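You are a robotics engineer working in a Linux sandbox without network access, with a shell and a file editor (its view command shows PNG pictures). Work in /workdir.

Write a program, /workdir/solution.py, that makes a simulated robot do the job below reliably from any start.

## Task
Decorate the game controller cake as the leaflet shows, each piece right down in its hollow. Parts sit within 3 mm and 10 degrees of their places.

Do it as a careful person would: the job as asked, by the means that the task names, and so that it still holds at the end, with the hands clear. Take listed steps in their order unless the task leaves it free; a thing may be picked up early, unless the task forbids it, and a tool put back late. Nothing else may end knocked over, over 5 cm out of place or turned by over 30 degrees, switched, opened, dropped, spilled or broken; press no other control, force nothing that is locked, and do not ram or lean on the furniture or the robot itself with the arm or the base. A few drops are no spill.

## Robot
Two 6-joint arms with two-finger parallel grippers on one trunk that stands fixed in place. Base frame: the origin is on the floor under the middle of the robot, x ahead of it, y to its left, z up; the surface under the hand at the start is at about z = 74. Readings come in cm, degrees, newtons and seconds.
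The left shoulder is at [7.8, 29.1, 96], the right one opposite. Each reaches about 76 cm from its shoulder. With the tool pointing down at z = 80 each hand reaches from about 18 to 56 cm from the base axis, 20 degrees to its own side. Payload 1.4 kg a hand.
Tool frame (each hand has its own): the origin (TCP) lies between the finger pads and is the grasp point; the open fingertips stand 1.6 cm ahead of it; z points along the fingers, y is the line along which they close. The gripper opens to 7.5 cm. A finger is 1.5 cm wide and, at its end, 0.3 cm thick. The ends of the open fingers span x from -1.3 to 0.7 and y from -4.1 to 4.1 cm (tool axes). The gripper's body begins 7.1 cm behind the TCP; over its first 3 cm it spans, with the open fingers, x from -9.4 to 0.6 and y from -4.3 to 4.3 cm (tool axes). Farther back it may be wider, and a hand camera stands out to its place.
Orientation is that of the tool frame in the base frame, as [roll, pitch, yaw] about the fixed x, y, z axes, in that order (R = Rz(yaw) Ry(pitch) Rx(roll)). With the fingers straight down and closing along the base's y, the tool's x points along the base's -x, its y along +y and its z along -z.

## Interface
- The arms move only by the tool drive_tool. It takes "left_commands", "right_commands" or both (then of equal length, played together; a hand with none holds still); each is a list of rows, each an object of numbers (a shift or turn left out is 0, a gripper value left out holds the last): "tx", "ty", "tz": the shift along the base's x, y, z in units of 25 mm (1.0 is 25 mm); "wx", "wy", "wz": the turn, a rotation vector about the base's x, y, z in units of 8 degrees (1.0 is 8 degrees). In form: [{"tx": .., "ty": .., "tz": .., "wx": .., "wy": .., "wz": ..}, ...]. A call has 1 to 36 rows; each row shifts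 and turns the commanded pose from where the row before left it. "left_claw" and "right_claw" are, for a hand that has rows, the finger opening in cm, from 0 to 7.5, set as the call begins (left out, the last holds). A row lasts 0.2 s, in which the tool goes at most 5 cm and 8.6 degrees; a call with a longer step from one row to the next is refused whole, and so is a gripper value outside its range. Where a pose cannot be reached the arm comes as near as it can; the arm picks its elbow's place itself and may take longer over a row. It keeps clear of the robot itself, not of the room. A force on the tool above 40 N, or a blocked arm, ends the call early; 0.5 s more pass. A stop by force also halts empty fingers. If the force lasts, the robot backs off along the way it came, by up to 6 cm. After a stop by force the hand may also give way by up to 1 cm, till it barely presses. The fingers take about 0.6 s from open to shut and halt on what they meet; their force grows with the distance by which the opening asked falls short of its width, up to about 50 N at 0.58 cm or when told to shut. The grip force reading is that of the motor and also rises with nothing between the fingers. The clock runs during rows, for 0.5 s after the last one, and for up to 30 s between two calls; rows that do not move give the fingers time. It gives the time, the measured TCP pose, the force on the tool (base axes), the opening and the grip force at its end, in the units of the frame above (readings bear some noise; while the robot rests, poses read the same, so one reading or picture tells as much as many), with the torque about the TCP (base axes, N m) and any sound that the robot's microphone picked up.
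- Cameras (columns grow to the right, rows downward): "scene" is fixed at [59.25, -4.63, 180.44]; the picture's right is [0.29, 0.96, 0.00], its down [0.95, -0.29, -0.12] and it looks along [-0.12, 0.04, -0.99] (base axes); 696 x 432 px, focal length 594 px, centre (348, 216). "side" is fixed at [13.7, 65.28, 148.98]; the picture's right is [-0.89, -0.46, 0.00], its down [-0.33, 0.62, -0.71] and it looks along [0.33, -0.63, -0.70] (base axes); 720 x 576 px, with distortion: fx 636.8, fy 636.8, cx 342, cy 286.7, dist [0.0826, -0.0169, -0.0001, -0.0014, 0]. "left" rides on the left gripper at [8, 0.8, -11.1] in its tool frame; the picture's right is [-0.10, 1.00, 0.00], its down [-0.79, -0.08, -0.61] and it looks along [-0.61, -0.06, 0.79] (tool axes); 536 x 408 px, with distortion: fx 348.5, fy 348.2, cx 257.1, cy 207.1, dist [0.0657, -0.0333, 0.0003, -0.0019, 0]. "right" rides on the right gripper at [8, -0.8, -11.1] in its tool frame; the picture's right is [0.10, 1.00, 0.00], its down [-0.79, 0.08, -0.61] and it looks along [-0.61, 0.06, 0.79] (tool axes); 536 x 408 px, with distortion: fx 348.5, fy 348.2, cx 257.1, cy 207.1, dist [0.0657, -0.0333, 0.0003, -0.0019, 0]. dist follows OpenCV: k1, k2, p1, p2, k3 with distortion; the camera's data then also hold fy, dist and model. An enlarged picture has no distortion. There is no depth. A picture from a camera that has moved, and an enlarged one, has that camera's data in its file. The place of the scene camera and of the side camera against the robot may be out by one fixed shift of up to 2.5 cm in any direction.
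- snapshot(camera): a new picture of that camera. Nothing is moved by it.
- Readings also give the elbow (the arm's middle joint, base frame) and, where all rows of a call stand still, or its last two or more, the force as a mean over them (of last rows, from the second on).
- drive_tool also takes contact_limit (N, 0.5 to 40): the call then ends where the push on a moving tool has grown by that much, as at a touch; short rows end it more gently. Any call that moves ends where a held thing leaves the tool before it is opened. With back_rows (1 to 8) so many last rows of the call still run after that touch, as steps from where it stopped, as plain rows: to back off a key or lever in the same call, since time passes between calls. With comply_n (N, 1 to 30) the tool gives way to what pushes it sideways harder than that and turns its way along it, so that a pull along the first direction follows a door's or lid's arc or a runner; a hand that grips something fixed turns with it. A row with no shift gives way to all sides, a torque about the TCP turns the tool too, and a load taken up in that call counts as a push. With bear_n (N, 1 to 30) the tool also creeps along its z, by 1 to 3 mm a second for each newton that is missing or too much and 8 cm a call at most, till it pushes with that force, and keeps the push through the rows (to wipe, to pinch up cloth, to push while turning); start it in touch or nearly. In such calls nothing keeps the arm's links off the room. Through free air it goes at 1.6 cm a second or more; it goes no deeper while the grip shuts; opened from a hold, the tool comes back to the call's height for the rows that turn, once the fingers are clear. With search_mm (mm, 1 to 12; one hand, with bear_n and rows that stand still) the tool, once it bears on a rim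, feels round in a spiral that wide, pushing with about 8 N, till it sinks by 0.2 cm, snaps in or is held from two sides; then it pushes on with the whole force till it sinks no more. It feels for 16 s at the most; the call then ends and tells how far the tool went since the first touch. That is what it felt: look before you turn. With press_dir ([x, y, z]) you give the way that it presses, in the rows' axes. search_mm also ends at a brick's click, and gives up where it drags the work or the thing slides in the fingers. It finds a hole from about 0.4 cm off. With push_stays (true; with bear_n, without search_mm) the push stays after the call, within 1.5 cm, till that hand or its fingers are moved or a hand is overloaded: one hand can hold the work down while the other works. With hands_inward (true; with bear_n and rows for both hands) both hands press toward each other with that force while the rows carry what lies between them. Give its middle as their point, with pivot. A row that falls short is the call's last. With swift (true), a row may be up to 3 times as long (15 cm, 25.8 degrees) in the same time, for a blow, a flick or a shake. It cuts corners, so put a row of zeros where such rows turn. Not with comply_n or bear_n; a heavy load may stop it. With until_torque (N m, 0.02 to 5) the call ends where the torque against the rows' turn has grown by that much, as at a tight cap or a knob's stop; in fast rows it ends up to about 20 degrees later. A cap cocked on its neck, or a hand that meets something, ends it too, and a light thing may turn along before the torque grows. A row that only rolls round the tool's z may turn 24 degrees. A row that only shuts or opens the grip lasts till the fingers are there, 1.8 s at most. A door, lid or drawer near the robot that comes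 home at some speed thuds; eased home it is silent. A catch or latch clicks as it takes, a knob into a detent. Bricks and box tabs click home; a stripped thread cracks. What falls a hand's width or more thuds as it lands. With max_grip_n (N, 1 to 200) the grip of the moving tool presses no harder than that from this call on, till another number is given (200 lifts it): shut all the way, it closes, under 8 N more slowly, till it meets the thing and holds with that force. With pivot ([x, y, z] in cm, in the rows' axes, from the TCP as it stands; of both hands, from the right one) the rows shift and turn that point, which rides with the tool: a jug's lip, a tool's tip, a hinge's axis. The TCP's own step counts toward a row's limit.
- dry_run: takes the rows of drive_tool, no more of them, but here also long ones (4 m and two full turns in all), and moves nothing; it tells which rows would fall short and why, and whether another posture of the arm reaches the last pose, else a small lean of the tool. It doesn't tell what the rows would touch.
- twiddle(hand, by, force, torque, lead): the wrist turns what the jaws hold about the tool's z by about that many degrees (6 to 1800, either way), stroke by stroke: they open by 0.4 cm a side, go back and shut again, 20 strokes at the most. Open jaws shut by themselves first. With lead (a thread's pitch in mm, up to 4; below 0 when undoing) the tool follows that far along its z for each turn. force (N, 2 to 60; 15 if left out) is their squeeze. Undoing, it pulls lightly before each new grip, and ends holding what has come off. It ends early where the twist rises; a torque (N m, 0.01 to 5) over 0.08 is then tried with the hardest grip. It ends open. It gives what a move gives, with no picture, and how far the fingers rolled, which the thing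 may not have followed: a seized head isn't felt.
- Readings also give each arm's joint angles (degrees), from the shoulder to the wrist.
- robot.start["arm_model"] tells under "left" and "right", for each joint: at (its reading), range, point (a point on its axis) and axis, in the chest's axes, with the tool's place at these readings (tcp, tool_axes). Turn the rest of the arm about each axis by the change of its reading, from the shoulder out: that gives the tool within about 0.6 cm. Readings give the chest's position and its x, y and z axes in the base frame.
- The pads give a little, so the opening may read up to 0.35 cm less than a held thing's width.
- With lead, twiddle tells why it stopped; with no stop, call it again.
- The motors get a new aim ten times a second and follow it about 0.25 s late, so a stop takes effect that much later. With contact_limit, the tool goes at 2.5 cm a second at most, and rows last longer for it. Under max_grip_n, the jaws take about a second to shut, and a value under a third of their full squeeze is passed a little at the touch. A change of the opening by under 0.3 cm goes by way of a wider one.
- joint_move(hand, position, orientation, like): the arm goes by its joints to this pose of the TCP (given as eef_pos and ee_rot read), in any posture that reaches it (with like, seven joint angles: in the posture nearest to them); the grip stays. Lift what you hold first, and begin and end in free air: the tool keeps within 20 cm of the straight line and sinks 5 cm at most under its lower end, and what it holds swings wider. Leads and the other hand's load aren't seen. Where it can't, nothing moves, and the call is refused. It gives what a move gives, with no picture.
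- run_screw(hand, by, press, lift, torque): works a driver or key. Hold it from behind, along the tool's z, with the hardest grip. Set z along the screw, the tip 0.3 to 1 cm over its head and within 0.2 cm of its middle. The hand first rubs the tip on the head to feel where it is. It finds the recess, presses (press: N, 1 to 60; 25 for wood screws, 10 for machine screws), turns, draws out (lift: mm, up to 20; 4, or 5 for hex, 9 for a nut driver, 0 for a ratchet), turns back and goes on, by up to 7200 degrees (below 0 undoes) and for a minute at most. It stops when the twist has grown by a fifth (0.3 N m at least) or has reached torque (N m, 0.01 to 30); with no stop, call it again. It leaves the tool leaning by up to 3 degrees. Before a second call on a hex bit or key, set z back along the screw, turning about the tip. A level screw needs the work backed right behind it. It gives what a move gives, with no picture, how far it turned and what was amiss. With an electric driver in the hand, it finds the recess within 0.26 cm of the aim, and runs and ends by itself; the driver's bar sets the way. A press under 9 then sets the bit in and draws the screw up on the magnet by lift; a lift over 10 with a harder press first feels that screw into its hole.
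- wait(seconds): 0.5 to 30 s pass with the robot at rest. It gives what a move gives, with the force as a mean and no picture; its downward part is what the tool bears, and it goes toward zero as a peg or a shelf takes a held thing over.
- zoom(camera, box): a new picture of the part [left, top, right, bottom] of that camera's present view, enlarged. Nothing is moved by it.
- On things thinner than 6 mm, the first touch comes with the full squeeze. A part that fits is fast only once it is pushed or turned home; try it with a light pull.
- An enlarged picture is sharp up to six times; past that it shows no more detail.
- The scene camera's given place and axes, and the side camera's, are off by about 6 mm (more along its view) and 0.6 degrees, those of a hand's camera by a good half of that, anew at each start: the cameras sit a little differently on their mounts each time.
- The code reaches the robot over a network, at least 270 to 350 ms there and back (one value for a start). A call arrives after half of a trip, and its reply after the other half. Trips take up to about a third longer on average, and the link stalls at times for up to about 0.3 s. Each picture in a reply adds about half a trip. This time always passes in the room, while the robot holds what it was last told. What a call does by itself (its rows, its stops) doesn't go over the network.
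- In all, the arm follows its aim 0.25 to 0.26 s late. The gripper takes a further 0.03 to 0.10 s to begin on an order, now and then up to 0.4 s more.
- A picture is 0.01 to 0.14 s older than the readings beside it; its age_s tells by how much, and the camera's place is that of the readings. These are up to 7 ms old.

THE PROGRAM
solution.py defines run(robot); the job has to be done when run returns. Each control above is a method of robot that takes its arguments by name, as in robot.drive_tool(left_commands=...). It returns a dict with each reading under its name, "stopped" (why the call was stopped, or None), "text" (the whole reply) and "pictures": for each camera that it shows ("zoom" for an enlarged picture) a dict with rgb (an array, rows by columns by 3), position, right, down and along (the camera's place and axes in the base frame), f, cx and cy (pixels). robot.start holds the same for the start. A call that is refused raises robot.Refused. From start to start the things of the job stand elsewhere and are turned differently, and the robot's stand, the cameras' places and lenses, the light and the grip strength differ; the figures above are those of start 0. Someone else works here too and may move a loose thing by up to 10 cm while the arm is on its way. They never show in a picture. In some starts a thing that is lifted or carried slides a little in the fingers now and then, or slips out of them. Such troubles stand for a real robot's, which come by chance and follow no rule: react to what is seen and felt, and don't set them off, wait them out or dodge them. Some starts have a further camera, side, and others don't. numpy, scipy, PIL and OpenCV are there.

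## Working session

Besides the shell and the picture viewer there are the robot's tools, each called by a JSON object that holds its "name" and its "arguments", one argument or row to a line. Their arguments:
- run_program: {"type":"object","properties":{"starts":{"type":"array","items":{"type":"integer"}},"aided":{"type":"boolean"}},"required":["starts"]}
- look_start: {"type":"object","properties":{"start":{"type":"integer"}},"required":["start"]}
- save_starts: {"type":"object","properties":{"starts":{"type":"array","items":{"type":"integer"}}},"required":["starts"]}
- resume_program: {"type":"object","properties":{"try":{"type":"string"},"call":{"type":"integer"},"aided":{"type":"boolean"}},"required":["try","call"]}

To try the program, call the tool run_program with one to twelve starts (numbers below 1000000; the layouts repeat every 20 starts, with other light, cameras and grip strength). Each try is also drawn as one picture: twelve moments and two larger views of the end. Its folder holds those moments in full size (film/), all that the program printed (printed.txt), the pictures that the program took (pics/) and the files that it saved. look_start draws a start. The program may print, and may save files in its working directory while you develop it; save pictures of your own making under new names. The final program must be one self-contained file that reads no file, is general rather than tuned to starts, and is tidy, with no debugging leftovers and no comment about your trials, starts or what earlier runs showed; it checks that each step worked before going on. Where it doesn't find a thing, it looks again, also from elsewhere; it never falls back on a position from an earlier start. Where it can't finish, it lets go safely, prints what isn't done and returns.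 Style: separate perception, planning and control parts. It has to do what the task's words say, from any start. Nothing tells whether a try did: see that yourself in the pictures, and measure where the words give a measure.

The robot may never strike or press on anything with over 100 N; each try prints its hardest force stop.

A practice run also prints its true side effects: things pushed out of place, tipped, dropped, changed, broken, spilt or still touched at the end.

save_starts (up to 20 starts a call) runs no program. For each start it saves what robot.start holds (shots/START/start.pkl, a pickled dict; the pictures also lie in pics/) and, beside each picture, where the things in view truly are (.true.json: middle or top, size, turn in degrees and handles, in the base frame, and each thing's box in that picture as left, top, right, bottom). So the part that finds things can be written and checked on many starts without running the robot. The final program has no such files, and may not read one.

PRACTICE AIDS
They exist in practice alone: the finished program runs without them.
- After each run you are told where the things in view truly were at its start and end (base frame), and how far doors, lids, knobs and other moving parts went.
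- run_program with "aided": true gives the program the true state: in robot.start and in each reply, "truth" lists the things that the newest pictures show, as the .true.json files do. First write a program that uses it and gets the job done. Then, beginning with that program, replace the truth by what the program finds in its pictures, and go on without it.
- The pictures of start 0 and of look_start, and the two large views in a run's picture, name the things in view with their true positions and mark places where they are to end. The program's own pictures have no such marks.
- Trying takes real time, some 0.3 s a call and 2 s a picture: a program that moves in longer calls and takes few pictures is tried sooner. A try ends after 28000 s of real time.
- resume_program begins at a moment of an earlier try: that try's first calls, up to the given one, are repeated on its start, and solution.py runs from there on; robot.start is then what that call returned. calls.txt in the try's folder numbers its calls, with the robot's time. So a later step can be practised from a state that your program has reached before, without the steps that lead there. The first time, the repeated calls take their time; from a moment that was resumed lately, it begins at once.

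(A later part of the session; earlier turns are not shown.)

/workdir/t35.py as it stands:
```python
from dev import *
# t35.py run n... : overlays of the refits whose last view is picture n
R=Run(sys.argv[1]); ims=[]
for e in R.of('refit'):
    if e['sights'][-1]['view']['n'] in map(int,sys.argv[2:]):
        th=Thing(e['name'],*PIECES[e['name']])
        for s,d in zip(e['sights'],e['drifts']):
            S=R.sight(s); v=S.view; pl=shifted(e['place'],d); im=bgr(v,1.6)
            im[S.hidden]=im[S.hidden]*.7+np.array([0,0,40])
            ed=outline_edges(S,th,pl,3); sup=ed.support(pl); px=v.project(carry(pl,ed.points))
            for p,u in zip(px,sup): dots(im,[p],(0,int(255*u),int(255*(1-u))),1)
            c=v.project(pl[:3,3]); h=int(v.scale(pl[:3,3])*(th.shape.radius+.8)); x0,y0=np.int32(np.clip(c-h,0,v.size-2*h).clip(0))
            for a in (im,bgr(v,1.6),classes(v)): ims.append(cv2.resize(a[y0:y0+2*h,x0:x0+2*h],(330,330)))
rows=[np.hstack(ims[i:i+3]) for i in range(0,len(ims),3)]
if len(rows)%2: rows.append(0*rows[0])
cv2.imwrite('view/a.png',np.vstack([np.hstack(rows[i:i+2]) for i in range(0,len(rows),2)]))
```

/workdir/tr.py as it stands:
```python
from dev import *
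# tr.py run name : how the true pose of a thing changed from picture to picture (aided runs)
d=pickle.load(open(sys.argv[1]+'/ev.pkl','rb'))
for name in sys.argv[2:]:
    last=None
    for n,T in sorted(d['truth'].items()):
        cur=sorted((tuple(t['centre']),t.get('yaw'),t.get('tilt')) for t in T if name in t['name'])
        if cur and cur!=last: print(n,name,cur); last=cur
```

```bash
cd /workdir && cat src/c_vision.py
```

```text
# =====================================================================================================================
# Perception, first part: pictures, colours, and fitting shapes to edges.
# =====================================================================================================================

# Mean and spread of log(red / green), log(blue / green) and log(brightness), all relative to the table's wood.
COLOURS = {
    "wood": ((0.0, 0.0, 0.0), (0.05, 0.07, 0.35)),
    "tan": ((0.05, -0.22, -0.25), (0.06, 0.08, 0.4)),
    "purple": ((0.06, 0.87, -0.15), (0.07, 0.14, 0.45)),
    "teal": ((-0.42, 0.39, -0.1), (0.07, 0.08, 0.4)),
    "blue": ((-0.65, 0.72, -0.5), (0.1, 0.1, 0.4)),
    "white": ((-0.13, 0.26, 0.05), (0.06, 0.08, 0.38)),
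    "black": ((-0.16, 0.36, -1.15), (0.07, 0.09, 0.3)),
    "brown": ((0.13, 0.14, -0.85), (0.1, 0.08, 0.3)),
    "pink": ((0.42, 0.53, -0.1), (0.12, 0.1, 0.4)),
    "red": ((1.0, 0.32, -0.6), (0.17, 0.14, 0.4)),
    "orange": ((0.52, -0.62, -0.4), (0.13, 0.22, 0.4)),
    "yellow": ((0.01, -0.85, -0.2), (0.1, 0.22, 0.4)),
    "green": ((-0.72, -0.38, -0.6), (0.16, 0.2, 0.4)),
}
WOOD_TINT = np.array([0.18, -0.39])
SHEEN = {"brown": "white black pink"}  # what a glossy colour may look like at its outline, where it mirrors things


def sampled(image, pixels):
    """The image at fractional pixels, given as an array of rows by columns by two."""
    pixels = np.clip(pixels, -1e3, 1e4).astype(np.float32)
    return cv2.remap(image, pixels[..., 0], pixels[..., 1], cv2.INTER_LINEAR, borderMode=cv2.BORDER_REPLICATE)


def blurred(image, sigma):
    return cv2.GaussianBlur(image.astype(np.float32), (0, 0), sigma)


def disc(radius):
    return cv2.getStructuringElement(cv2.MORPH_ELLIPSE, (2 * int(round(radius)) + 1,) * 2)


def fill(canvas, corners, value=1):
    cv2.fillPoly(canvas, [np.int32(np.clip(corners, -5e3, 5e3) * 8)], value, shift=3)


def hull(points):
    """Indices of the corners of the convex hull of 2-d points, counterclockwise with y up."""
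    return cv2.convexHull(np.float32(points), returnPoints=False)[:, 0]


class View:
    """A picture without distortion, with the place of its camera and what the own gripper covers of it."""

    def __init__(self, picture, body, posture, opening, other_arm=()):
        self.image = picture["rgb"].astype(np.float32)
        self.focal, self.centre = picture["f"], np.array([picture["cx"], picture["cy"]]) - 0.5
        self.size = np.array(self.image.shape[1::-1])
        self.body, self.posture, self.opening, self.other_arm = body, posture, opening, other_arm
        self.update()

    def update(self):
        """Takes up what is now known of the arm and its camera."""
        self.tool = self.body.tool(self.posture)
        self.pose = self.tool @ self.body.mount
        self.gripper = self.mask([carry(self.tool, part) for part in gripper_parts(self.opening)[:-1]], 0.06)
        self.covered = self.gripper | self.mask(self.other_arm, 0.15)
        self.tint = self.body.tint
        self.__dict__.pop("shares", None)

    def move(self, matrix):
        """Corrects the place of the camera, and of the tool that it rides on."""
        self.pose, self.tool = matrix @ self.pose, matrix @ self.tool

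    def project(self, points):
        inner = (points - self.pose[:3, 3]) @ self.pose[:3, :3]
        return inner[..., :2] / np.maximum(inner[..., 2:], 0.5) * self.focal + self.centre

    def rays(self, pixels):
        flat = (np.asarray(pixels) - self.centre) / self.focal
        return unit(np.concatenate([flat, np.ones_like(flat[..., :1])], -1) @ self.pose[:3, :3].T)

    def on_level(self, pixels, height):
        rays = self.rays(pixels)
        return self.pose[:3, 3] + rays * (height - self.pose[2, 3]) / np.minimum(rays[..., 2:], -0.02)

    def scale(self, point):
        """Pixels to the cm at a point."""
        return self.focal / np.maximum((point - self.pose[:3, 3]) @ self.pose[:3, 2], 3)

    def shows(self, pixels, hidden):
        inside = np.all((pixels >= 1) & (pixels <= self.size - 2), -1)
        whole = np.clip(np.rint(pixels), 0, self.size - 1).astype(int)
        return inside & ~hidden[whole[..., 1], whole[..., 0]]

    def mask(self, parts, margin=0.0):
        canvas = np.zeros(self.size[::-1], np.uint8)
        for part in parts:
            if np.all((part - self.pose[:3, 3]) @ self.pose[:3, 2] < 1):
                continue
            pixels = self.project(part)
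            corners = np.clip(pixels[hull(pixels)], -5e3, 5e3)
            fill(canvas, corners)
            width = int(2 * margin * self.scale(part.mean(0)))
            if width:
                cv2.polylines(canvas, [np.int32(corners)], True, 1, min(width, 200))
        return canvas > 0

    def features(self):
        smooth = blurred(self.image, 1.0) + 6
        light = smooth.mean(-1)
        usual = np.clip(np.percentile(light[~self.gripper | self.gripper.all()], 60), 60, 150)
        logs = np.log(smooth)
        return np.stack([logs[..., 0] - logs[..., 1] - self.tint[0], logs[..., 2] - logs[..., 1] - self.tint[1],
                         np.log(light / usual)], -1).astype(np.float32)

    @cached_property
    def shares(self):
        """For each colour, how likely each pixel is to have it, from 0 to 255."""
        features, odds = self.features(), {}
        for name, (mean, spread) in COLOURS.items():
            distance = (((features - np.float32(mean)) / np.float32(spread)) ** 2).sum(-1)
            odds[name] = (1 + distance / 6) ** -4.5 / np.float32(np.prod(spread) ** 0.5)
        total = sum(odds.values())
        return {name: np.uint8(255 * (odd / total) + 0.5) for name, odd in odds.items()}

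    def share(self, names):
        """How likely each pixel is to have one of the colours, from 0 to 1."""
        return sum(np.float32(self.shares[name]) for name in names.split()) / 255

    def wood_tint(self):
        """The tint of the commonest colour that is roughly that of wood."""
        tints, middle = self.features()[~self.gripper, :2], np.zeros(2)
        for reach in (0.25, 0.15, 0.1):
            middle = np.median(np.r_[[middle], tints[np.linalg.norm(tints - middle, axis=1) < reach]], 0)
        return self.tint + middle


@dataclass
class Edges:
    """Points of a model, in its own frame, and where along their normals a picture shows them."""

    view: View
    points: np.ndarray
    pixels: np.ndarray
    normals: np.ndarray
    found: np.ndarray  # between 0 and 1

    def misses(self, place):
        return np.sum((self.view.project(carry(place, self.points)) - self.pixels) * self.normals, 1)

    def slopes(self, place):
        """How each miss changes with a nudge of the place."""
        view, points = self.view, carry(place, self.points)
        inner = (points - view.pose[:3, 3]) @ view.pose[:3, :3]
        depth = -np.sum(self.normals * inner[:, :2], 1) / inner[:, 2]
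        push = view.focal / inner[:, 2:] * np.c_[self.normals, depth] @ view.pose[:3, :3].T
        return np.c_[push, np.cross(points - place[:3, 3], push)]

    def support(self, place, tolerance=1.5):
        return self.found * np.exp(-0.5 * (self.misses(place) / tolerance) ** 2)


def spreads(shift, turning):
    """Six spreads of a pose, from one or three of its position and one or three of its orientation."""
    return np.r_[shift * np.ones(3), turning * np.ones(3)]


def firmness(shift, turning, axes=np.eye(3)):
    """Information matrix of a pose that is known to these spreads along and about the given axes."""
    both = np.kron(np.eye(2), axes)
    return both @ np.diag(spreads(shift, turning) ** -2) @ both.T


def settle(place, edges, tolerance, prior, firm, drifts, drift_firms):
    """Robust least squares: the place that fits the edges and the prior, where each view may be shifted a little.

    Returns the place and the views' shifts.
    """
    for _ in range(3):
        normal = block_diag(firm, *drift_firms)
        pull = normal @ np.r_[difference(place, prior), np.ravel(drifts)]
        for index, (edge, drift) in enumerate(zip(edges, drifts)):
            misses, slopes = edge.misses(shifted(place, drift)), edge.slopes(shifted(place, drift))
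            weights = edge.found / (1 + (misses / tolerance) ** 2) ** 2 / tolerance ** 2 / 3
            rows = np.zeros((len(misses), len(pull)))
            rows[:, :6], rows[:, 6 + 3 * index:9 + 3 * index] = slopes, slopes[:, :3]
            normal += rows.T @ (rows * weights[:, None])
            pull += rows.T @ (weights * misses)
        step = -np.linalg.solve(normal, pull)
        place, drifts = nudged(place, step[:6]), drifts + step[6:].reshape(-1, 3)
    return place, drifts


def along_border(corners, pixels, spacing):
    """Evenly spaced points on a closed polygon, and its normals there in the picture, which point out of it."""
    sides = np.roll(pixels, -1, 0) - pixels
    lengths = np.linalg.norm(sides, axis=1)
    ends = np.cumsum(lengths)
    at = np.linspace(0, ends[-1], int(np.clip(ends[-1] / spacing, 16, 160)), endpoint=False)
    side = np.minimum(np.searchsorted(ends, at, "right"), len(ends) - 1)
    part = 1 - (ends[side] - at) / np.maximum(lengths[side], 1e-9)
    sense = np.sign(np.sum(pixels[:, 0] * sides[:, 1] - pixels[:, 1] * sides[:, 0]))
    points = corners[side] + part[:, None] * (np.roll(corners, -1, 0) - corners)[side]
    return points, sense * unit(sides[side, ::-1] * [1, -1])


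def best_peaks(strength, score, offsets):
    """In each row, the offset of the peak of `strength` that scores best, to a part of a pixel, and that score."""
    peaks = (strength[:, 1:-1] >= strength[:, :-2]) & (strength[:, 1:-1] > strength[:, 2:])
    scores = score[:, 1:-1] * peaks
    rows, best = np.arange(len(score)), scores.argmax(1) + 1
    before, at, after = (strength[rows, best + k] for k in (-1, 0, 1))
    part = np.clip(0.5 * (before - after) / np.minimum(before - 2 * at + after, -1e-6), -0.5, 0.5)
    return offsets[best] + part, scores.max(1)


def best_shift(image, pixels, normals, reach):
    """The shift in the picture that lays a border on the steepest outward fall of the image."""
    step = max(1.0, reach / 12)
    smooth = blurred(image, 0.8 * step)
    shifts = np.stack(np.meshgrid(*[np.arange(-reach, reach + 0.1, step)] * 2), -1).reshape(-1, 1, 2)
    across = (step + 1) * normals
    fall = (sampled(smooth, pixels + shifts - across) - sampled(smooth, pixels + shifts + across)).sum(1)
    return shifts[np.argmax(fall * (1 - 0.1 * np.sum(shifts[:, 0] ** 2, 1) / reach ** 2)), 0]


def slid(view, place, shift):
    """The place moved across the view so that its picture shifts by so many pixels."""
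    return shifted(place, view.pose[:3, :2] @ shift / view.scale(place[:3, 3]))


def silhouette(view, shape, place):
    """Points of the shape on its outline in the view, their normals in the picture, and the part of each."""
    polygons = []
    for part in shape.parts:
        pixels = view.project(carry(place, part))
        corners = hull(pixels)
        polygons.append((part[corners], pixels[corners]))
    found = []
    for index, (corners, pixels) in enumerate(polygons):
        points, normals = along_border(corners, pixels, 3)
        keep = np.ones(len(points), bool)
        for _, other in polygons[:index] + polygons[index + 1:]:
            outward = unit((np.roll(other, -1, 0) - other)[:, ::-1] * [1, -1])
            keep &= (view.project(carry(place, points)) @ outward.T - np.sum(other * outward, 1)).max(1) > 1
        found.append((points[keep], normals[keep], np.full(keep.sum(), index)))
    return [np.concatenate(column) for column in zip(*found)]


@dataclass
class Sight:
    """A view of a thing: what is hidden in it, how far its camera may be off, and the level that it is sunk to."""

    view: View
    hidden: np.ndarray
    doubt: float = 0.001
    depth_doubt: float = 0.0
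    floor: float = -np.inf

    def firmness(self, point):
        along = self.depth_doubt * unit(point - self.view.pose[:3, 3])
        return np.linalg.inv(self.doubt ** 2 * np.eye(3) + np.outer(along, along))


def outline_edges(sight, thing, place, reach):
    """Edges near the thing's outline with its colour inside and, unless the background shares it, another outside."""
    view, hidden = sight.view, sight.hidden
    points, normals, parts = silhouette(view, thing.shape, place)
    pixels = view.project(carry(place, points))
    keep = view.shows(pixels, hidden) & view.shows(pixels + 3 * normals, hidden)
    keep &= carry(place, points)[:, 2] > sight.floor
    if not keep.any():
        return Edges(view, points[keep], pixels[keep], normals[keep], np.zeros(0))
    points, normals, parts, pixels = points[keep], normals[keep], parts[keep], pixels[keep]
    offsets = np.arange(-int(reach) - 6, int(reach) + 7.0)
    grid = pixels[:, None] + offsets[:, None] * normals[:, None]
    colour = sampled(view.image, grid)
    strength = np.linalg.norm(ndimage.gaussian_filter1d(colour, 1.2, 1, order=1), axis=2)
    beyond = pixels[:, None] + view.scale(place[:3, 3]) * np.array([0.6, 0.9, 1.2])[:, None] * normals[:, None]
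    shares = [view.share(names) + 0.6 * view.share(SHEEN.get(names, "")) for names in thing.colours]
    own, behind = (np.array([sampled(share, at) for share in shares])[parts, np.arange(len(parts))]
                   for at in (grid, beyond))
    own, behind = ndimage.uniform_filter1d(own, 3, 1), np.median(behind, 1, keepdims=True)
    contrast = strength / (strength + 0.02 * colour.mean(-1) + 0.3)
    score = contrast * (0.15 + np.roll(own, 3, 1)) * (1.1 - np.roll(own, -4, 1) * (1 - 0.55 * behind))
    score *= view.shows(grid, hidden) * (np.abs(offsets) <= reach) * (1 - 0.4 * (offsets / reach) ** 2)
    offset, best = best_peaks(strength, score, offsets)
    return Edges(view, points, pixels + offset[:, None] * normals, normals, np.clip((best - 0.08) / 0.3, 0, 1))


@dataclass
class Fit:
    place: np.ndarray
    support: float  # the part of the visible outline that lies on edges
    seen: int  # points of the outline that are visible
    drifts: np.ndarray = None  # for each sight, how far from the place it shows the thing
    supports: list = None  # for each sight


def fit_thing(thing, start, sights, firm, reach=0.4, prior=None, drifts=None):
    """Moves a thing from `start` till its outline lies on the edges in all the sights."""
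    place, drifts = start, np.zeros((len(sights), 3)) if drifts is None else drifts
    scales = [sight.view.scale(start[:3, 3]) for sight in sights]
    for part in (1, 1, 0.5, 0.25, 0.12, 0):
        reaches = [max(3.0, part * reach * scale) for scale in scales]
        edges = [outline_edges(sight, thing, shifted(place, drift), pixels)
                 for sight, drift, pixels in zip(sights, drifts, reaches)]
        place, drifts = settle(place, edges, max(reaches) / 2.5, start if prior is None else prior, firm, drifts,
                               [sight.firmness(start[:3, 3]) for sight in sights])
    supports = [edge.support(shifted(place, drift)) for edge, drift in zip(edges, drifts)]
    seen = sum(map(len, supports))
    support = sum(map(np.sum, supports)) / (seen + 5)
    return Fit(place, support, seen, drifts, [row.sum() / (len(row) + 5) for row in supports])


def rim_edges(view, cake, hidden, reach):
    """Edges near the visible rims of the hollows at which the blue rises to that of the icing."""
    borders = [along_border(rim, view.project(carry(cake, rim)), 2.5) for rim in map(Hollow.rim_points, HOLLOWS)]
    points, normals = (np.concatenate(column) for column in zip(*borders))
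    pixels = view.project(carry(cake, points))
    keep = np.all([view.shows(pixels + offset * normals, hidden) for offset in (-3, 0, 3)], 0)
    points, pixels, normals = points[keep], pixels[keep], normals[keep]
    if not keep.any():
        return Edges(view, points, pixels, normals, np.zeros(0))
    offsets = np.arange(-int(reach) - 5, int(reach) + 6.0)
    grid = pixels[:, None] + offsets[:, None] * normals[:, None]
    blue = sampled(view.image, grid)[..., 2]
    rise = ndimage.gaussian_filter1d(blue, 1.0, 1, order=1)
    icing = np.percentile(blue[:, -3], 70)
    bright = np.clip(4 * np.roll(blue, -4, 1) / icing - 2.4, 0, 1) * np.roll(sampled(view.share("purple"), grid), -4, 1)
    score = np.maximum(rise, 0) / (np.abs(rise) + 0.02 * icing) * bright
    score *= view.shows(grid, hidden) * (np.abs(offsets) <= reach) * (1 - 0.3 * (offsets / reach) ** 2)
    offset, best = best_peaks(rise, score, offsets)
    return Edges(view, points, pixels + offset[:, None] * normals, normals, np.clip((best - 0.2) / 0.3, 0, 1))


def cake_edges(view, cake, hidden, seated, reach):
    """Edges near the rims and, more sparsely, near the seated pieces, each given with its sight and its seat."""
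    rims = rim_edges(view, cake, hidden, reach)
    rows = [(rims.points, rims.pixels, rims.normals, rims.found)]
    for piece, sight, seat in seated:
        edges = outline_edges(sight, piece, cake @ seat, reach)
        rows.append([column[::4] for column in (carry(seat, edges.points), edges.pixels, edges.normals, edges.found)])
    return Edges(view, *map(np.concatenate, zip(*rows)))


def icing_share(view):
    """How likely each pixel is to show the cake's lit top."""
    blue, purple = blurred(view.image[..., 2], 0.7), view.share("purple")
    if (purple > 0.5).sum() < 50:
        return 0 * purple
    return purple * np.clip(4 * blue / np.percentile(blue[purple > 0.5], 70) - 2.4, 0, 1)


def fit_cake(view, start, hidden, firm, reach, seated=()):
    """Fits the cake, which is expected within `reach` cm of `start`, by its rims and any pieces that sit in it.

    Returns the fit and the information matrix that the edges give it.
    """
    edges = cake_edges(view, start, hidden, seated, 2.5)
    if len(edges.points) < 12:
        return Fit(start, 0.0, 0), np.zeros((6, 6))
    points = carry(start, edges.points)
    scale = view.scale(points.mean(0))
    cake = slid(view, start, best_shift(-icing_share(view), view.project(points), edges.normals, reach * scale))
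    for part in (1, 1, 0.6, 0.35, 0.2, 0):
        pixels = max(2.5, part * min(reach / 2, 0.8) * scale)
        edges = cake_edges(view, cake, hidden, seated, pixels)
        cake, _ = settle(cake, [edges], pixels / 2.5, start, firm, np.zeros((1, 3)), [1e6 * np.eye(3)])
    support, slopes = edges.support(cake, 1.2), edges.slopes(cake)
    return Fit(cake, support.sum() / (len(support) + 5), len(support)), slopes.T @ (slopes * support[:, None]) / 3
```

```bash
cd /workdir && for s in 20 10 3 8; do echo == $s; grep -h INJECT runs/030_start$s/log.txt; python tr.py runs/030_start$s yellow pink orange green | awk '{k=$2; a[k]=$0} END{for(k in a) print a[k]}'; done; python tr.py runs/030_start20 bar | cut -c1-150; grep -E '^\[(6[5-9]|7[0-4])\|' runs/030_start20/log.txt | cut -c1-200; grep 'seated?' runs/030_start20/log.txt | grep bar; grep 'seated?' runs/030_start3/log.txt | grep pink; python t35.py runs/030_start20 73
```

```text
== 20
[44|100] !!! INJECT flip yellow button
[127|361] !!! INJECT flip yellow button
120 orange [((54.8, -4.2, 80.3), 45.0, 0)]
137 yellow [((52.5, -6.7, 80.3), -105.0, 180)]
98 pink [((57.4, -6.6, 80.3), -145.0, 0)]
109 green [((54.9, -9.2, 80.3), -143.0, 0)]
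== 10
[36|82] !!! INJECT flip orange button
[116|324] !!! INJECT flip orange button
126 orange [((54.6, -3.8, 80.3), 157.0, 180)]
137 yellow [((52.3, -6.5, 80.4), 22.0, 0)]
98 pink [((57.3, -6.1, 80.3), -138.0, 0)]
109 green [((55.0, -8.8, 80.3), 121.0, 0)]
== 3
[38|86] !!! INJECT flip pink button
[99|271] !!! INJECT flip pink button
92 orange [((40.4, 1.7, 80.3), 76.0, 0)]
120 yellow [((37.9, 4.2, 80.4), -75.0, 0)]
109 pink [((37.9, -0.8, 80.3), -86.0, 180)]
129 green [((35.4, 1.6, 80.3), 9.0, 0)]
== 8
[40|91] !!! INJECT flip pink button
[96|270] !!! INJECT flip pink button
[102|295] !!! INJECT flip pink button
143 orange [((54.1, 0.6, 80.3), 17.0, 0)]
163 yellow [((51.6, -1.8, 80.4), -151.0, 0)]
110 pink [((56.5, -1.9, 80.3), 60.0, 180)]
152 green [((54.0, -4.4, 80.3), 102.0, 0)]
1 bar [((36.5, 30.6, 74.9), -129.0, 0), ((38.4, 26.1, 74.9), 84.0, 0)]
67 bar [((36.5, 30.6, 74.9), -129.0, 0), ((38.4, 26.1, 82.8), 84.0, 0)]
68 bar [((36.5, 30.6, 74.9), -129.0, 0), ((56.0, 0.0, 83.2), 92.0, 2)]
70 bar [((36.5, 30.6, 74.9), -129.0, 0), ((56.1, 0.1, 81.7), 93.0, 2)]
72 bar [((36.5, 30.6, 74.9), -129.0, 0), ((55.9, 0.2, 80.3), 93.0, 0)]
76 bar [((36.7, 30.7, 82.9), -130.0, 0), ((55.9, 0.2, 80.3), 93.0, 0)]
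77 bar [((55.5, 4.0, 83.9), -88.0, 1), ((55.9, 0.2, 80.3), 93.0, 0)]
79 bar [((55.9, 0.2, 80.3), 93.0, 0), ((56.0, 4.0, 81.9), -89.0, 1)]
81 bar [((55.8, 4.1, 80.3), -89.0, 0), ((55.9, 0.2, 80.3), 93.0, 0)]
[65|156]   aim_at [ 0.2  -0.17 -0.04] [-0.3 -0.5  0.2] s [0.89] 160 
[66|158]   aim_at [ 0.03 -0.   -0.07] [ 0.1  0.1 -0.4] s [0.83] 160 
[66|161]     trim [ 0.28  0.01 -0.01] -> [-0.11 -0.03 -0.17]
[66|162]   shut left 2.56 lean 39 tips 1.01
[67|164]   check_hold [-0.26  0.05  0.05] [-0.2 -1.8 -0.1] s [0.91] 128 
[67|164] dest [57.01 -0.15 80.31] tilt 0 IN bend 38 lean 36
[69|169]   measure [ 0.05  0.   -0.04] [-0.2  1.3  0.1] s [0.76 0.88] 147 
[69|169]     over seat [0.13 0.07 2.92] tilt 0.9 yaw -0.0
[69|175]     line_up [ 0.5  -0.26  0.17] -> [ 0.02 -0.04 -0.04] 6
[71|177]   measure [ 0.14 -0.   -0.04] [0.1 2.3 0.1] s [0.84 0.86] 140 
[71|177]     over seat [0.07 0.25 1.41] tilt 3.4 yaw 0.9
[71|178]     line_up [-0.   -0.07 -0.01] -> [-0.   -0.02 -0.01] 1
[71|179]   dip 1.51 sunk [ 0.05 -0.1   0.36] F [-2.1, 0.5, -0.9]
[71|181]   ENTERED [-0.01 -0.06  0.56]
[73|185] seated? bar [0.03 0.04 0.25] [-1.9  0.1  2. ] [0.79 0.66] 102 
[73|185] ===== bar t 752 cpu 111 sim 487
[74|189]   aim_at [ 0.19  0.08 -0.03] [-0.3 -0.3  0.3] s [0.94] 160 
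[73|185] seated? bar [0.03 0.04 0.25] [-1.9  0.1  2. ] [0.79 0.66] 102 
[82|210] seated? bar [ 0.01 -0.03  0.02] [0.4 1.  0. ] [0.9  0.89] 125 
[162|476] seated? bar [-0.    0.01  0.  ] [-0.3  0.2  0.6] [0.82 0.75] 50 
[162|476] seated? bar [0.03 0.03 0.01] [ 0.3  0.2 -0.5] [0.83 0.77] 50 
[110|305] seated? pink button [-0.07  0.05  0.12] [-0.2  1.2 -0.2] [0.93 0.67] 103 [0. 0.]
[150|438] seated? pink button [-0.01 -0.03  0.08] [-0.3  0.1  0. ] [0.81 0.68] 38 [0. 0.]
```

View /workdir/view/a.png

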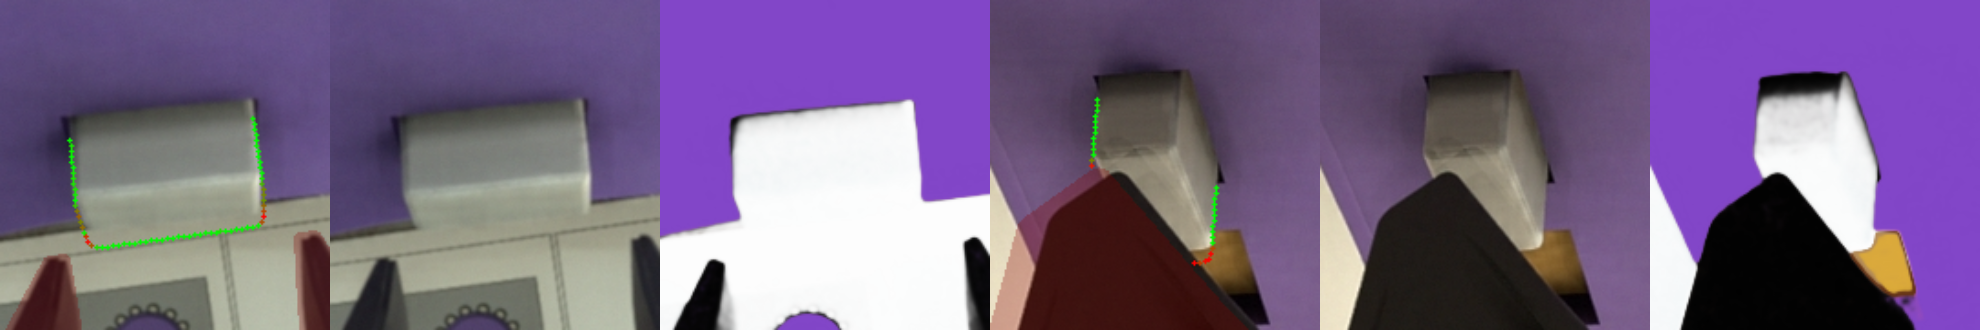

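```bash
cd /workdir && awk -F'[][|]' '$2>=160' runs/030_start10/log.txt | cut -c1-190 | head -90; cat t32.py
```

```text
[160|469]     rims right [0. 0. 0.] 0.51/18 0.51/18 doubt 0.06
[160|469] seated? stick [ 0.03 -0.09  0.08] [0.6 0.8 0.1] [0.89 0.8 ] 116 
[161|474]     rims left [ 0.22  0.1  -0.06] 0.69/32 0.67/33 doubt 0.01
[162|478] seated? cross [-0.03 -0.02 -0.  ] [ 0.4 -0.2  0.6] [0.81 0.89] 86 
[162|478] seated? bar [-0.22  0.03  0.06] [ 0.2 -0.6  0.3] [0.71 0.74] 50 
[162|478] seated? bar [-0.02  0.04  0.03] [ 0.6  0.1 -0.7] [0.81 0.76] 49 
[162|478] seated? pink button [-0.   -0.   -0.02] [-0.2 -0.1  0. ] [0.73 0.8 ] 41 [0. 0.]
[162|478] seated? green button [-0.02 -0.01 -0.01] [ 0.2 -0.1 -0. ] [0.62 0.83] 34 [0. 0.]
[162|478] seated? orange button [-0.01  0.    0.12] [-0.5 -0.2  0. ] [0.77 0.78] 46 [0. 0.]
[162|478] seated? yellow button [-0.   -0.    0.01] [ 0.1 -0.2 -0. ] [0.72 0.84] 40 [0. 0.]
[162|478] seated? stick [0.04 0.05 0.03] [ 0.7  0.9 -0.4] [0.78 0.86] 108 
[162|478] seated? stick [-0.02 -0.    0.07] [-0.3  2.  -0.3] [0.84 0.78] 107 
[162|478] ===== bar t 1999 cpu 181 sim 1123
[164|482] locate bar [54.08  2.62 81.1 ] tilt 90 s[0.54 0.2 ] UNCLEAR el [57, 20] 
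[165|484] locate bar [54.15  2.22 80.48] tilt 22 s[0.9  0.12 0.94] clear el [56, 21, 49] 
[166|487]   aim_at [0.06 0.02 0.04] [ 0.3  0.  -1.3] s [0.55] 69 
[167|489]   aim_at [-0.06  0.18 -0.02] [-0.  -0.  -0.1] s [0.25] 74 
[167|489] !!! bar: the bar is no longer where it was
[169|495] locate bar [53.95  1.97 81.02] tilt 29 s[0.51 0.3 ] clear el [58, 21] 
[170|497] locate bar [54.06  2.22 80.67] tilt 30 s[0.67 0.19 0.38] clear el [58, 22, 42] 
[171|499] locate bar [54.13  2.17 80.39] tilt 21 s[0.91 0.06 0.94 0.94] clear el [58, 23, 42, 48] 
[172|503]   aim_at [2.17 1.85 0.23] [ 0.  -0.   0.1] s [0.37] 94 
[172|503] !!! bar: the bar is no longer where it was
[174|508] locate bar [54.02  2.7  81.11] tilt 90 s[0.53 0.21] clear el [57, 20] 
[175|510] locate bar [54.07  2.34 80.69] tilt 17 s[0.64 0.31 0.89] clear el [57, 21, 48] 
[176|513]   aim_at [-0.39  1.15 -0.18] [ 0.5 -0.2 -1.5] s [0.71] 88 
[176|513] !!! bar: the bar is no longer where it was
[178|520] locate bar [54.12  2.59 81.22] tilt 90 s[0.46 0.22] UNCLEAR el [57, 21] 
[179|522] locate bar [54.24  2.15 80.87] tilt 0 s[0.3  0.31 0.36] clear el [56, 22, 49] 
[180|524] locate bar [54.    2.13 80.37] tilt 21 s[0.91 0.07 0.93 0.95] clear el [57, 23, 49, 40] 
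[181|527]   aim_at [1.84 0.96 0.25] [ 0.2  0.  -0.8] s [0.33] 100 
[181|527] !!! bar: the bar is no longer where it was
[183|532] locate bar [53.69  1.91 81.43] tilt 89 s[0.6  0.29] clear el [57, 22] 
[184|534] locate bar [54.04  2.3  80.51] tilt 21 s[0.55 0.08 0.93] clear el [57, 23, 42] 
[185|536] locate bar [54.5   3.09 81.53] tilt 66 s[0.15 0.15 0.16 0.19] UNCLEAR el [57, 23, 42, 48] 
[186|539] cake in place [0. 0. 0. 0. 0. 0.]
[196|564] look again [array([ 51.  , -24.85]), array([49.19, 31.31]), array([54.26, 31.43])] -> [array([ 50.97, -24.85]), array([49.15, 31.26]), array([54.18, 31.35])]
[196|564] SEARCH bar [54.5   3.09 81.53]
[198|568] locate bar [53.93  2.82 81.13] tilt 90 s[0.55 0.19] clear el [58, 20] 
[199|570] locate bar [53.96  2.28 80.8 ] tilt 18 s[0.4  0.35 0.72] UNCLEAR el [57, 21, 49] 
[200|572] locate bar [54.03  2.37 80.39] tilt 21 s[0.88 0.1  0.94 0.9 ] clear el [58, 22, 49, 40] 
[200|572] search -> [54.03  2.37 80.39]
[201|576]   aim_at [2.2  1.78 0.21] [ 0.4  0.1 -0.6] s [0.38] 91 
[201|576] !!! bar: the bar is no longer where it was
[203|582] locate bar [53.98  2.85 81.1 ] tilt 90 s[0.53 0.18] UNCLEAR el [58, 20] 
[204|584] locate bar [54.05  2.37 80.54] tilt 16 s[0.59 0.14 0.93] clear el [57, 21, 49] 
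[205|586] locate bar [53.97  3.49 81.68] tilt 90 s[0.24 0.14 0.09 0.03] clear el [57, 18, 46, 37] 
[207|593] cake in place [0. 0. 0. 0. 0. 0.]
[217|618] look again [array([ 50.97, -24.85]), array([49.15, 31.26]), array([54.18, 31.35])] -> [array([ 50.97, -24.98]), array([49.24, 31.31]), array([54.23, 31.42])]
[217|618] SEARCH bar [53.97  3.49 81.68]
[219|622] locate bar [54.21  2.64 81.17] tilt 90 s[0.49 0.19] clear el [57, 21] 
[220|624] locate bar [54.23  2.64 81.17] tilt 90 s[0.48 0.15 0.07] clear el [56, 23, 43] 
[221|626] locate bar [54.21  2.65 81.18] tilt 90 s[0.49 0.14 0.07 0.12] UNCLEAR el [57, 24, 43, 33] 
[224|632] locate bar [44.27  1.99 75.65] tilt 0 s[0. 0.] UNCLEAR el [61, 26] 
[234|656] locate bar [58.34  3.89 78.37] tilt 90 s[0.   0.22] clear el [62, 34] 
[235|658] locate bar [60.    4.58 75.06] tilt 111 s[0.02 0.   0.34] UNCLEAR el [63, 34, 51] 
[236|661] locate bar [60.33  5.29 74.75] tilt 0 s[0.   0.   0.13 0.26] UNCLEAR el [61, 35, 53, 30] 
[243|679] locate bar [53.91  2.71 81.17] tilt 90 s[0.49 0.18] UNCLEAR el [58, 21] 
[244|681] locate bar [53.97  2.36 80.73] tilt 18 s[0.64 0.31 0.8 ] clear el [58, 22, 48] 
[244|681] search -> [53.97  2.36 80.73]
[245|684]   aim_at [-0.29  1.25 -0.21] [ 0.5 -0.1 -1.3] s [0.7] 85 
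[245|684] !!! bar: the bar is no longer where it was
[247|691] locate bar [54.14  2.6  81.23] tilt 90 s[0.4  0.24] clear el [58, 22] 
[248|693] locate bar [54.06  2.34 80.74] tilt 16 s[0.64 0.29 0.82] clear el [57, 23, 47] 
[249|697]   aim_at [1.87 0.75 0.23] [-0.2 -0.   1.3] s [0.29] 113 
[249|697] !!! bar: the bar is no longer where it was
[251|703] locate bar [54.2   2.64 81.19] tilt 90 s[0.35 0.27] clear el [59, 22] 
[252|705] locate bar [54.1   2.24 80.66] tilt 18 s[0.56 0.11 0.5 ] clear el [58, 23, 49] 
[253|707] locate bar [54.05  2.75 81.29] tilt 14 s[0.27 0.12 0.26 0.18] UNCLEAR el [58, 23, 49, 40] 
[255|714] cake in place [0. 0. 0. 0. 0. 0.]
[265|739] look again [array([ 50.97, -24.98]), array([49.24, 31.31]), array([54.23, 31.42])] -> [array([ 50.83, -24.99]), array([49.24, 31.26]), array([54.23, 31.35])]
[265|739] SEARCH bar [54.05  2.75 81.29]
[267|743] locate bar [54.1   2.75 81.49] tilt 92 s[0.44 0.28] UNCLEAR el [57, 21] 
[268|745] locate bar [54.09  2.36 80.64] tilt 18 s[0.67 0.31 0.91] clear el [57, 22, 48] 
[268|745] search -> [54.09  2.36 80.64]
[269|748]   aim_at [ 0.28 -0.03  0.13] [0.2 0.  1.6] s [0.29] 91 
[269|748] !!! bar: the bar is no longer where it was
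[271|753] locate bar [53.92  2.17 81.04] tilt 28 s[0.67 0.28] clear el [57, 22] 
[272|755] locate bar [54.16  2.21 80.35] tilt 21 s[0.9  0.09 0.94] clear el [57, 23, 42] 
[273|759]   aim_at [2.15 1.79 0.24] [ 0.1  0.  -0.2] s [0.37] 91 
[273|759] !!! bar: the bar is no longer where it was
[275|764] locate bar [54.04  2.64 81.13] tilt 90 s[0.5  0.19] clear el [58, 20] 
[276|766] locate bar [54.07  2.24 80.59] tilt 17 s[0.64 0.11 0.89] clear el [58, 21, 48] 
[277|769]   aim_at [-0.48  0.7  -0.1 ] [ 0.4 -0.5 -1.4] s [0.74] 92 
[278|771]   aim_at [ 0.17  0.08 -0.09] [ 0.3 -0.6 -0. ] s [0.82] 84 
[278|772]     trim [-0.04 -0.05 -0.02] -> [-0.04 -0.05 -0.02]
[278|773]   shut left 1.11 lean 26 tips 0.40
[279|775]   check_hold [ 0.09 -0.55 -0.26] [-2.   2.6  0. ] s [0.86] 95 
[279|775] dest [54.08  2.3  80.4 ] tilt 0 IN bend 38 lean 28
[281|781]   measure [ 0.   -0.14 -0.1 ] [-0.2  0.5 -0.4] s [0.92 0.9 ] 140 
from dev import *
# t32.py run n : the views of the locate that ended at picture n
R=Run(sys.argv[1]); ims=[]
for n in map(int,sys.argv[2:]):
  e=[e for e in R.of('locate') if e['views'][-1]['n']==n][0]; sc=R.scene(e['scene']); th=sc.pieces[e['index']]
  for i in e['views']:
    v=R.view(i); im=bgr(v); hid=sc.hidden(v,e['near'],sc.ground()[cells(e['near'])],th); im[hid]=im[hid]*.8+np.array([0,0,40]); draw_thing(im,v,th.shape,e['place']); cv2.putText(im,f'{v.n} {v.side}',(5,20),0,.7,(0,0,255),2); ims.append(im)
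mont(ims,'view/a.png',4 if len(ims)>3 else 3,300)
```

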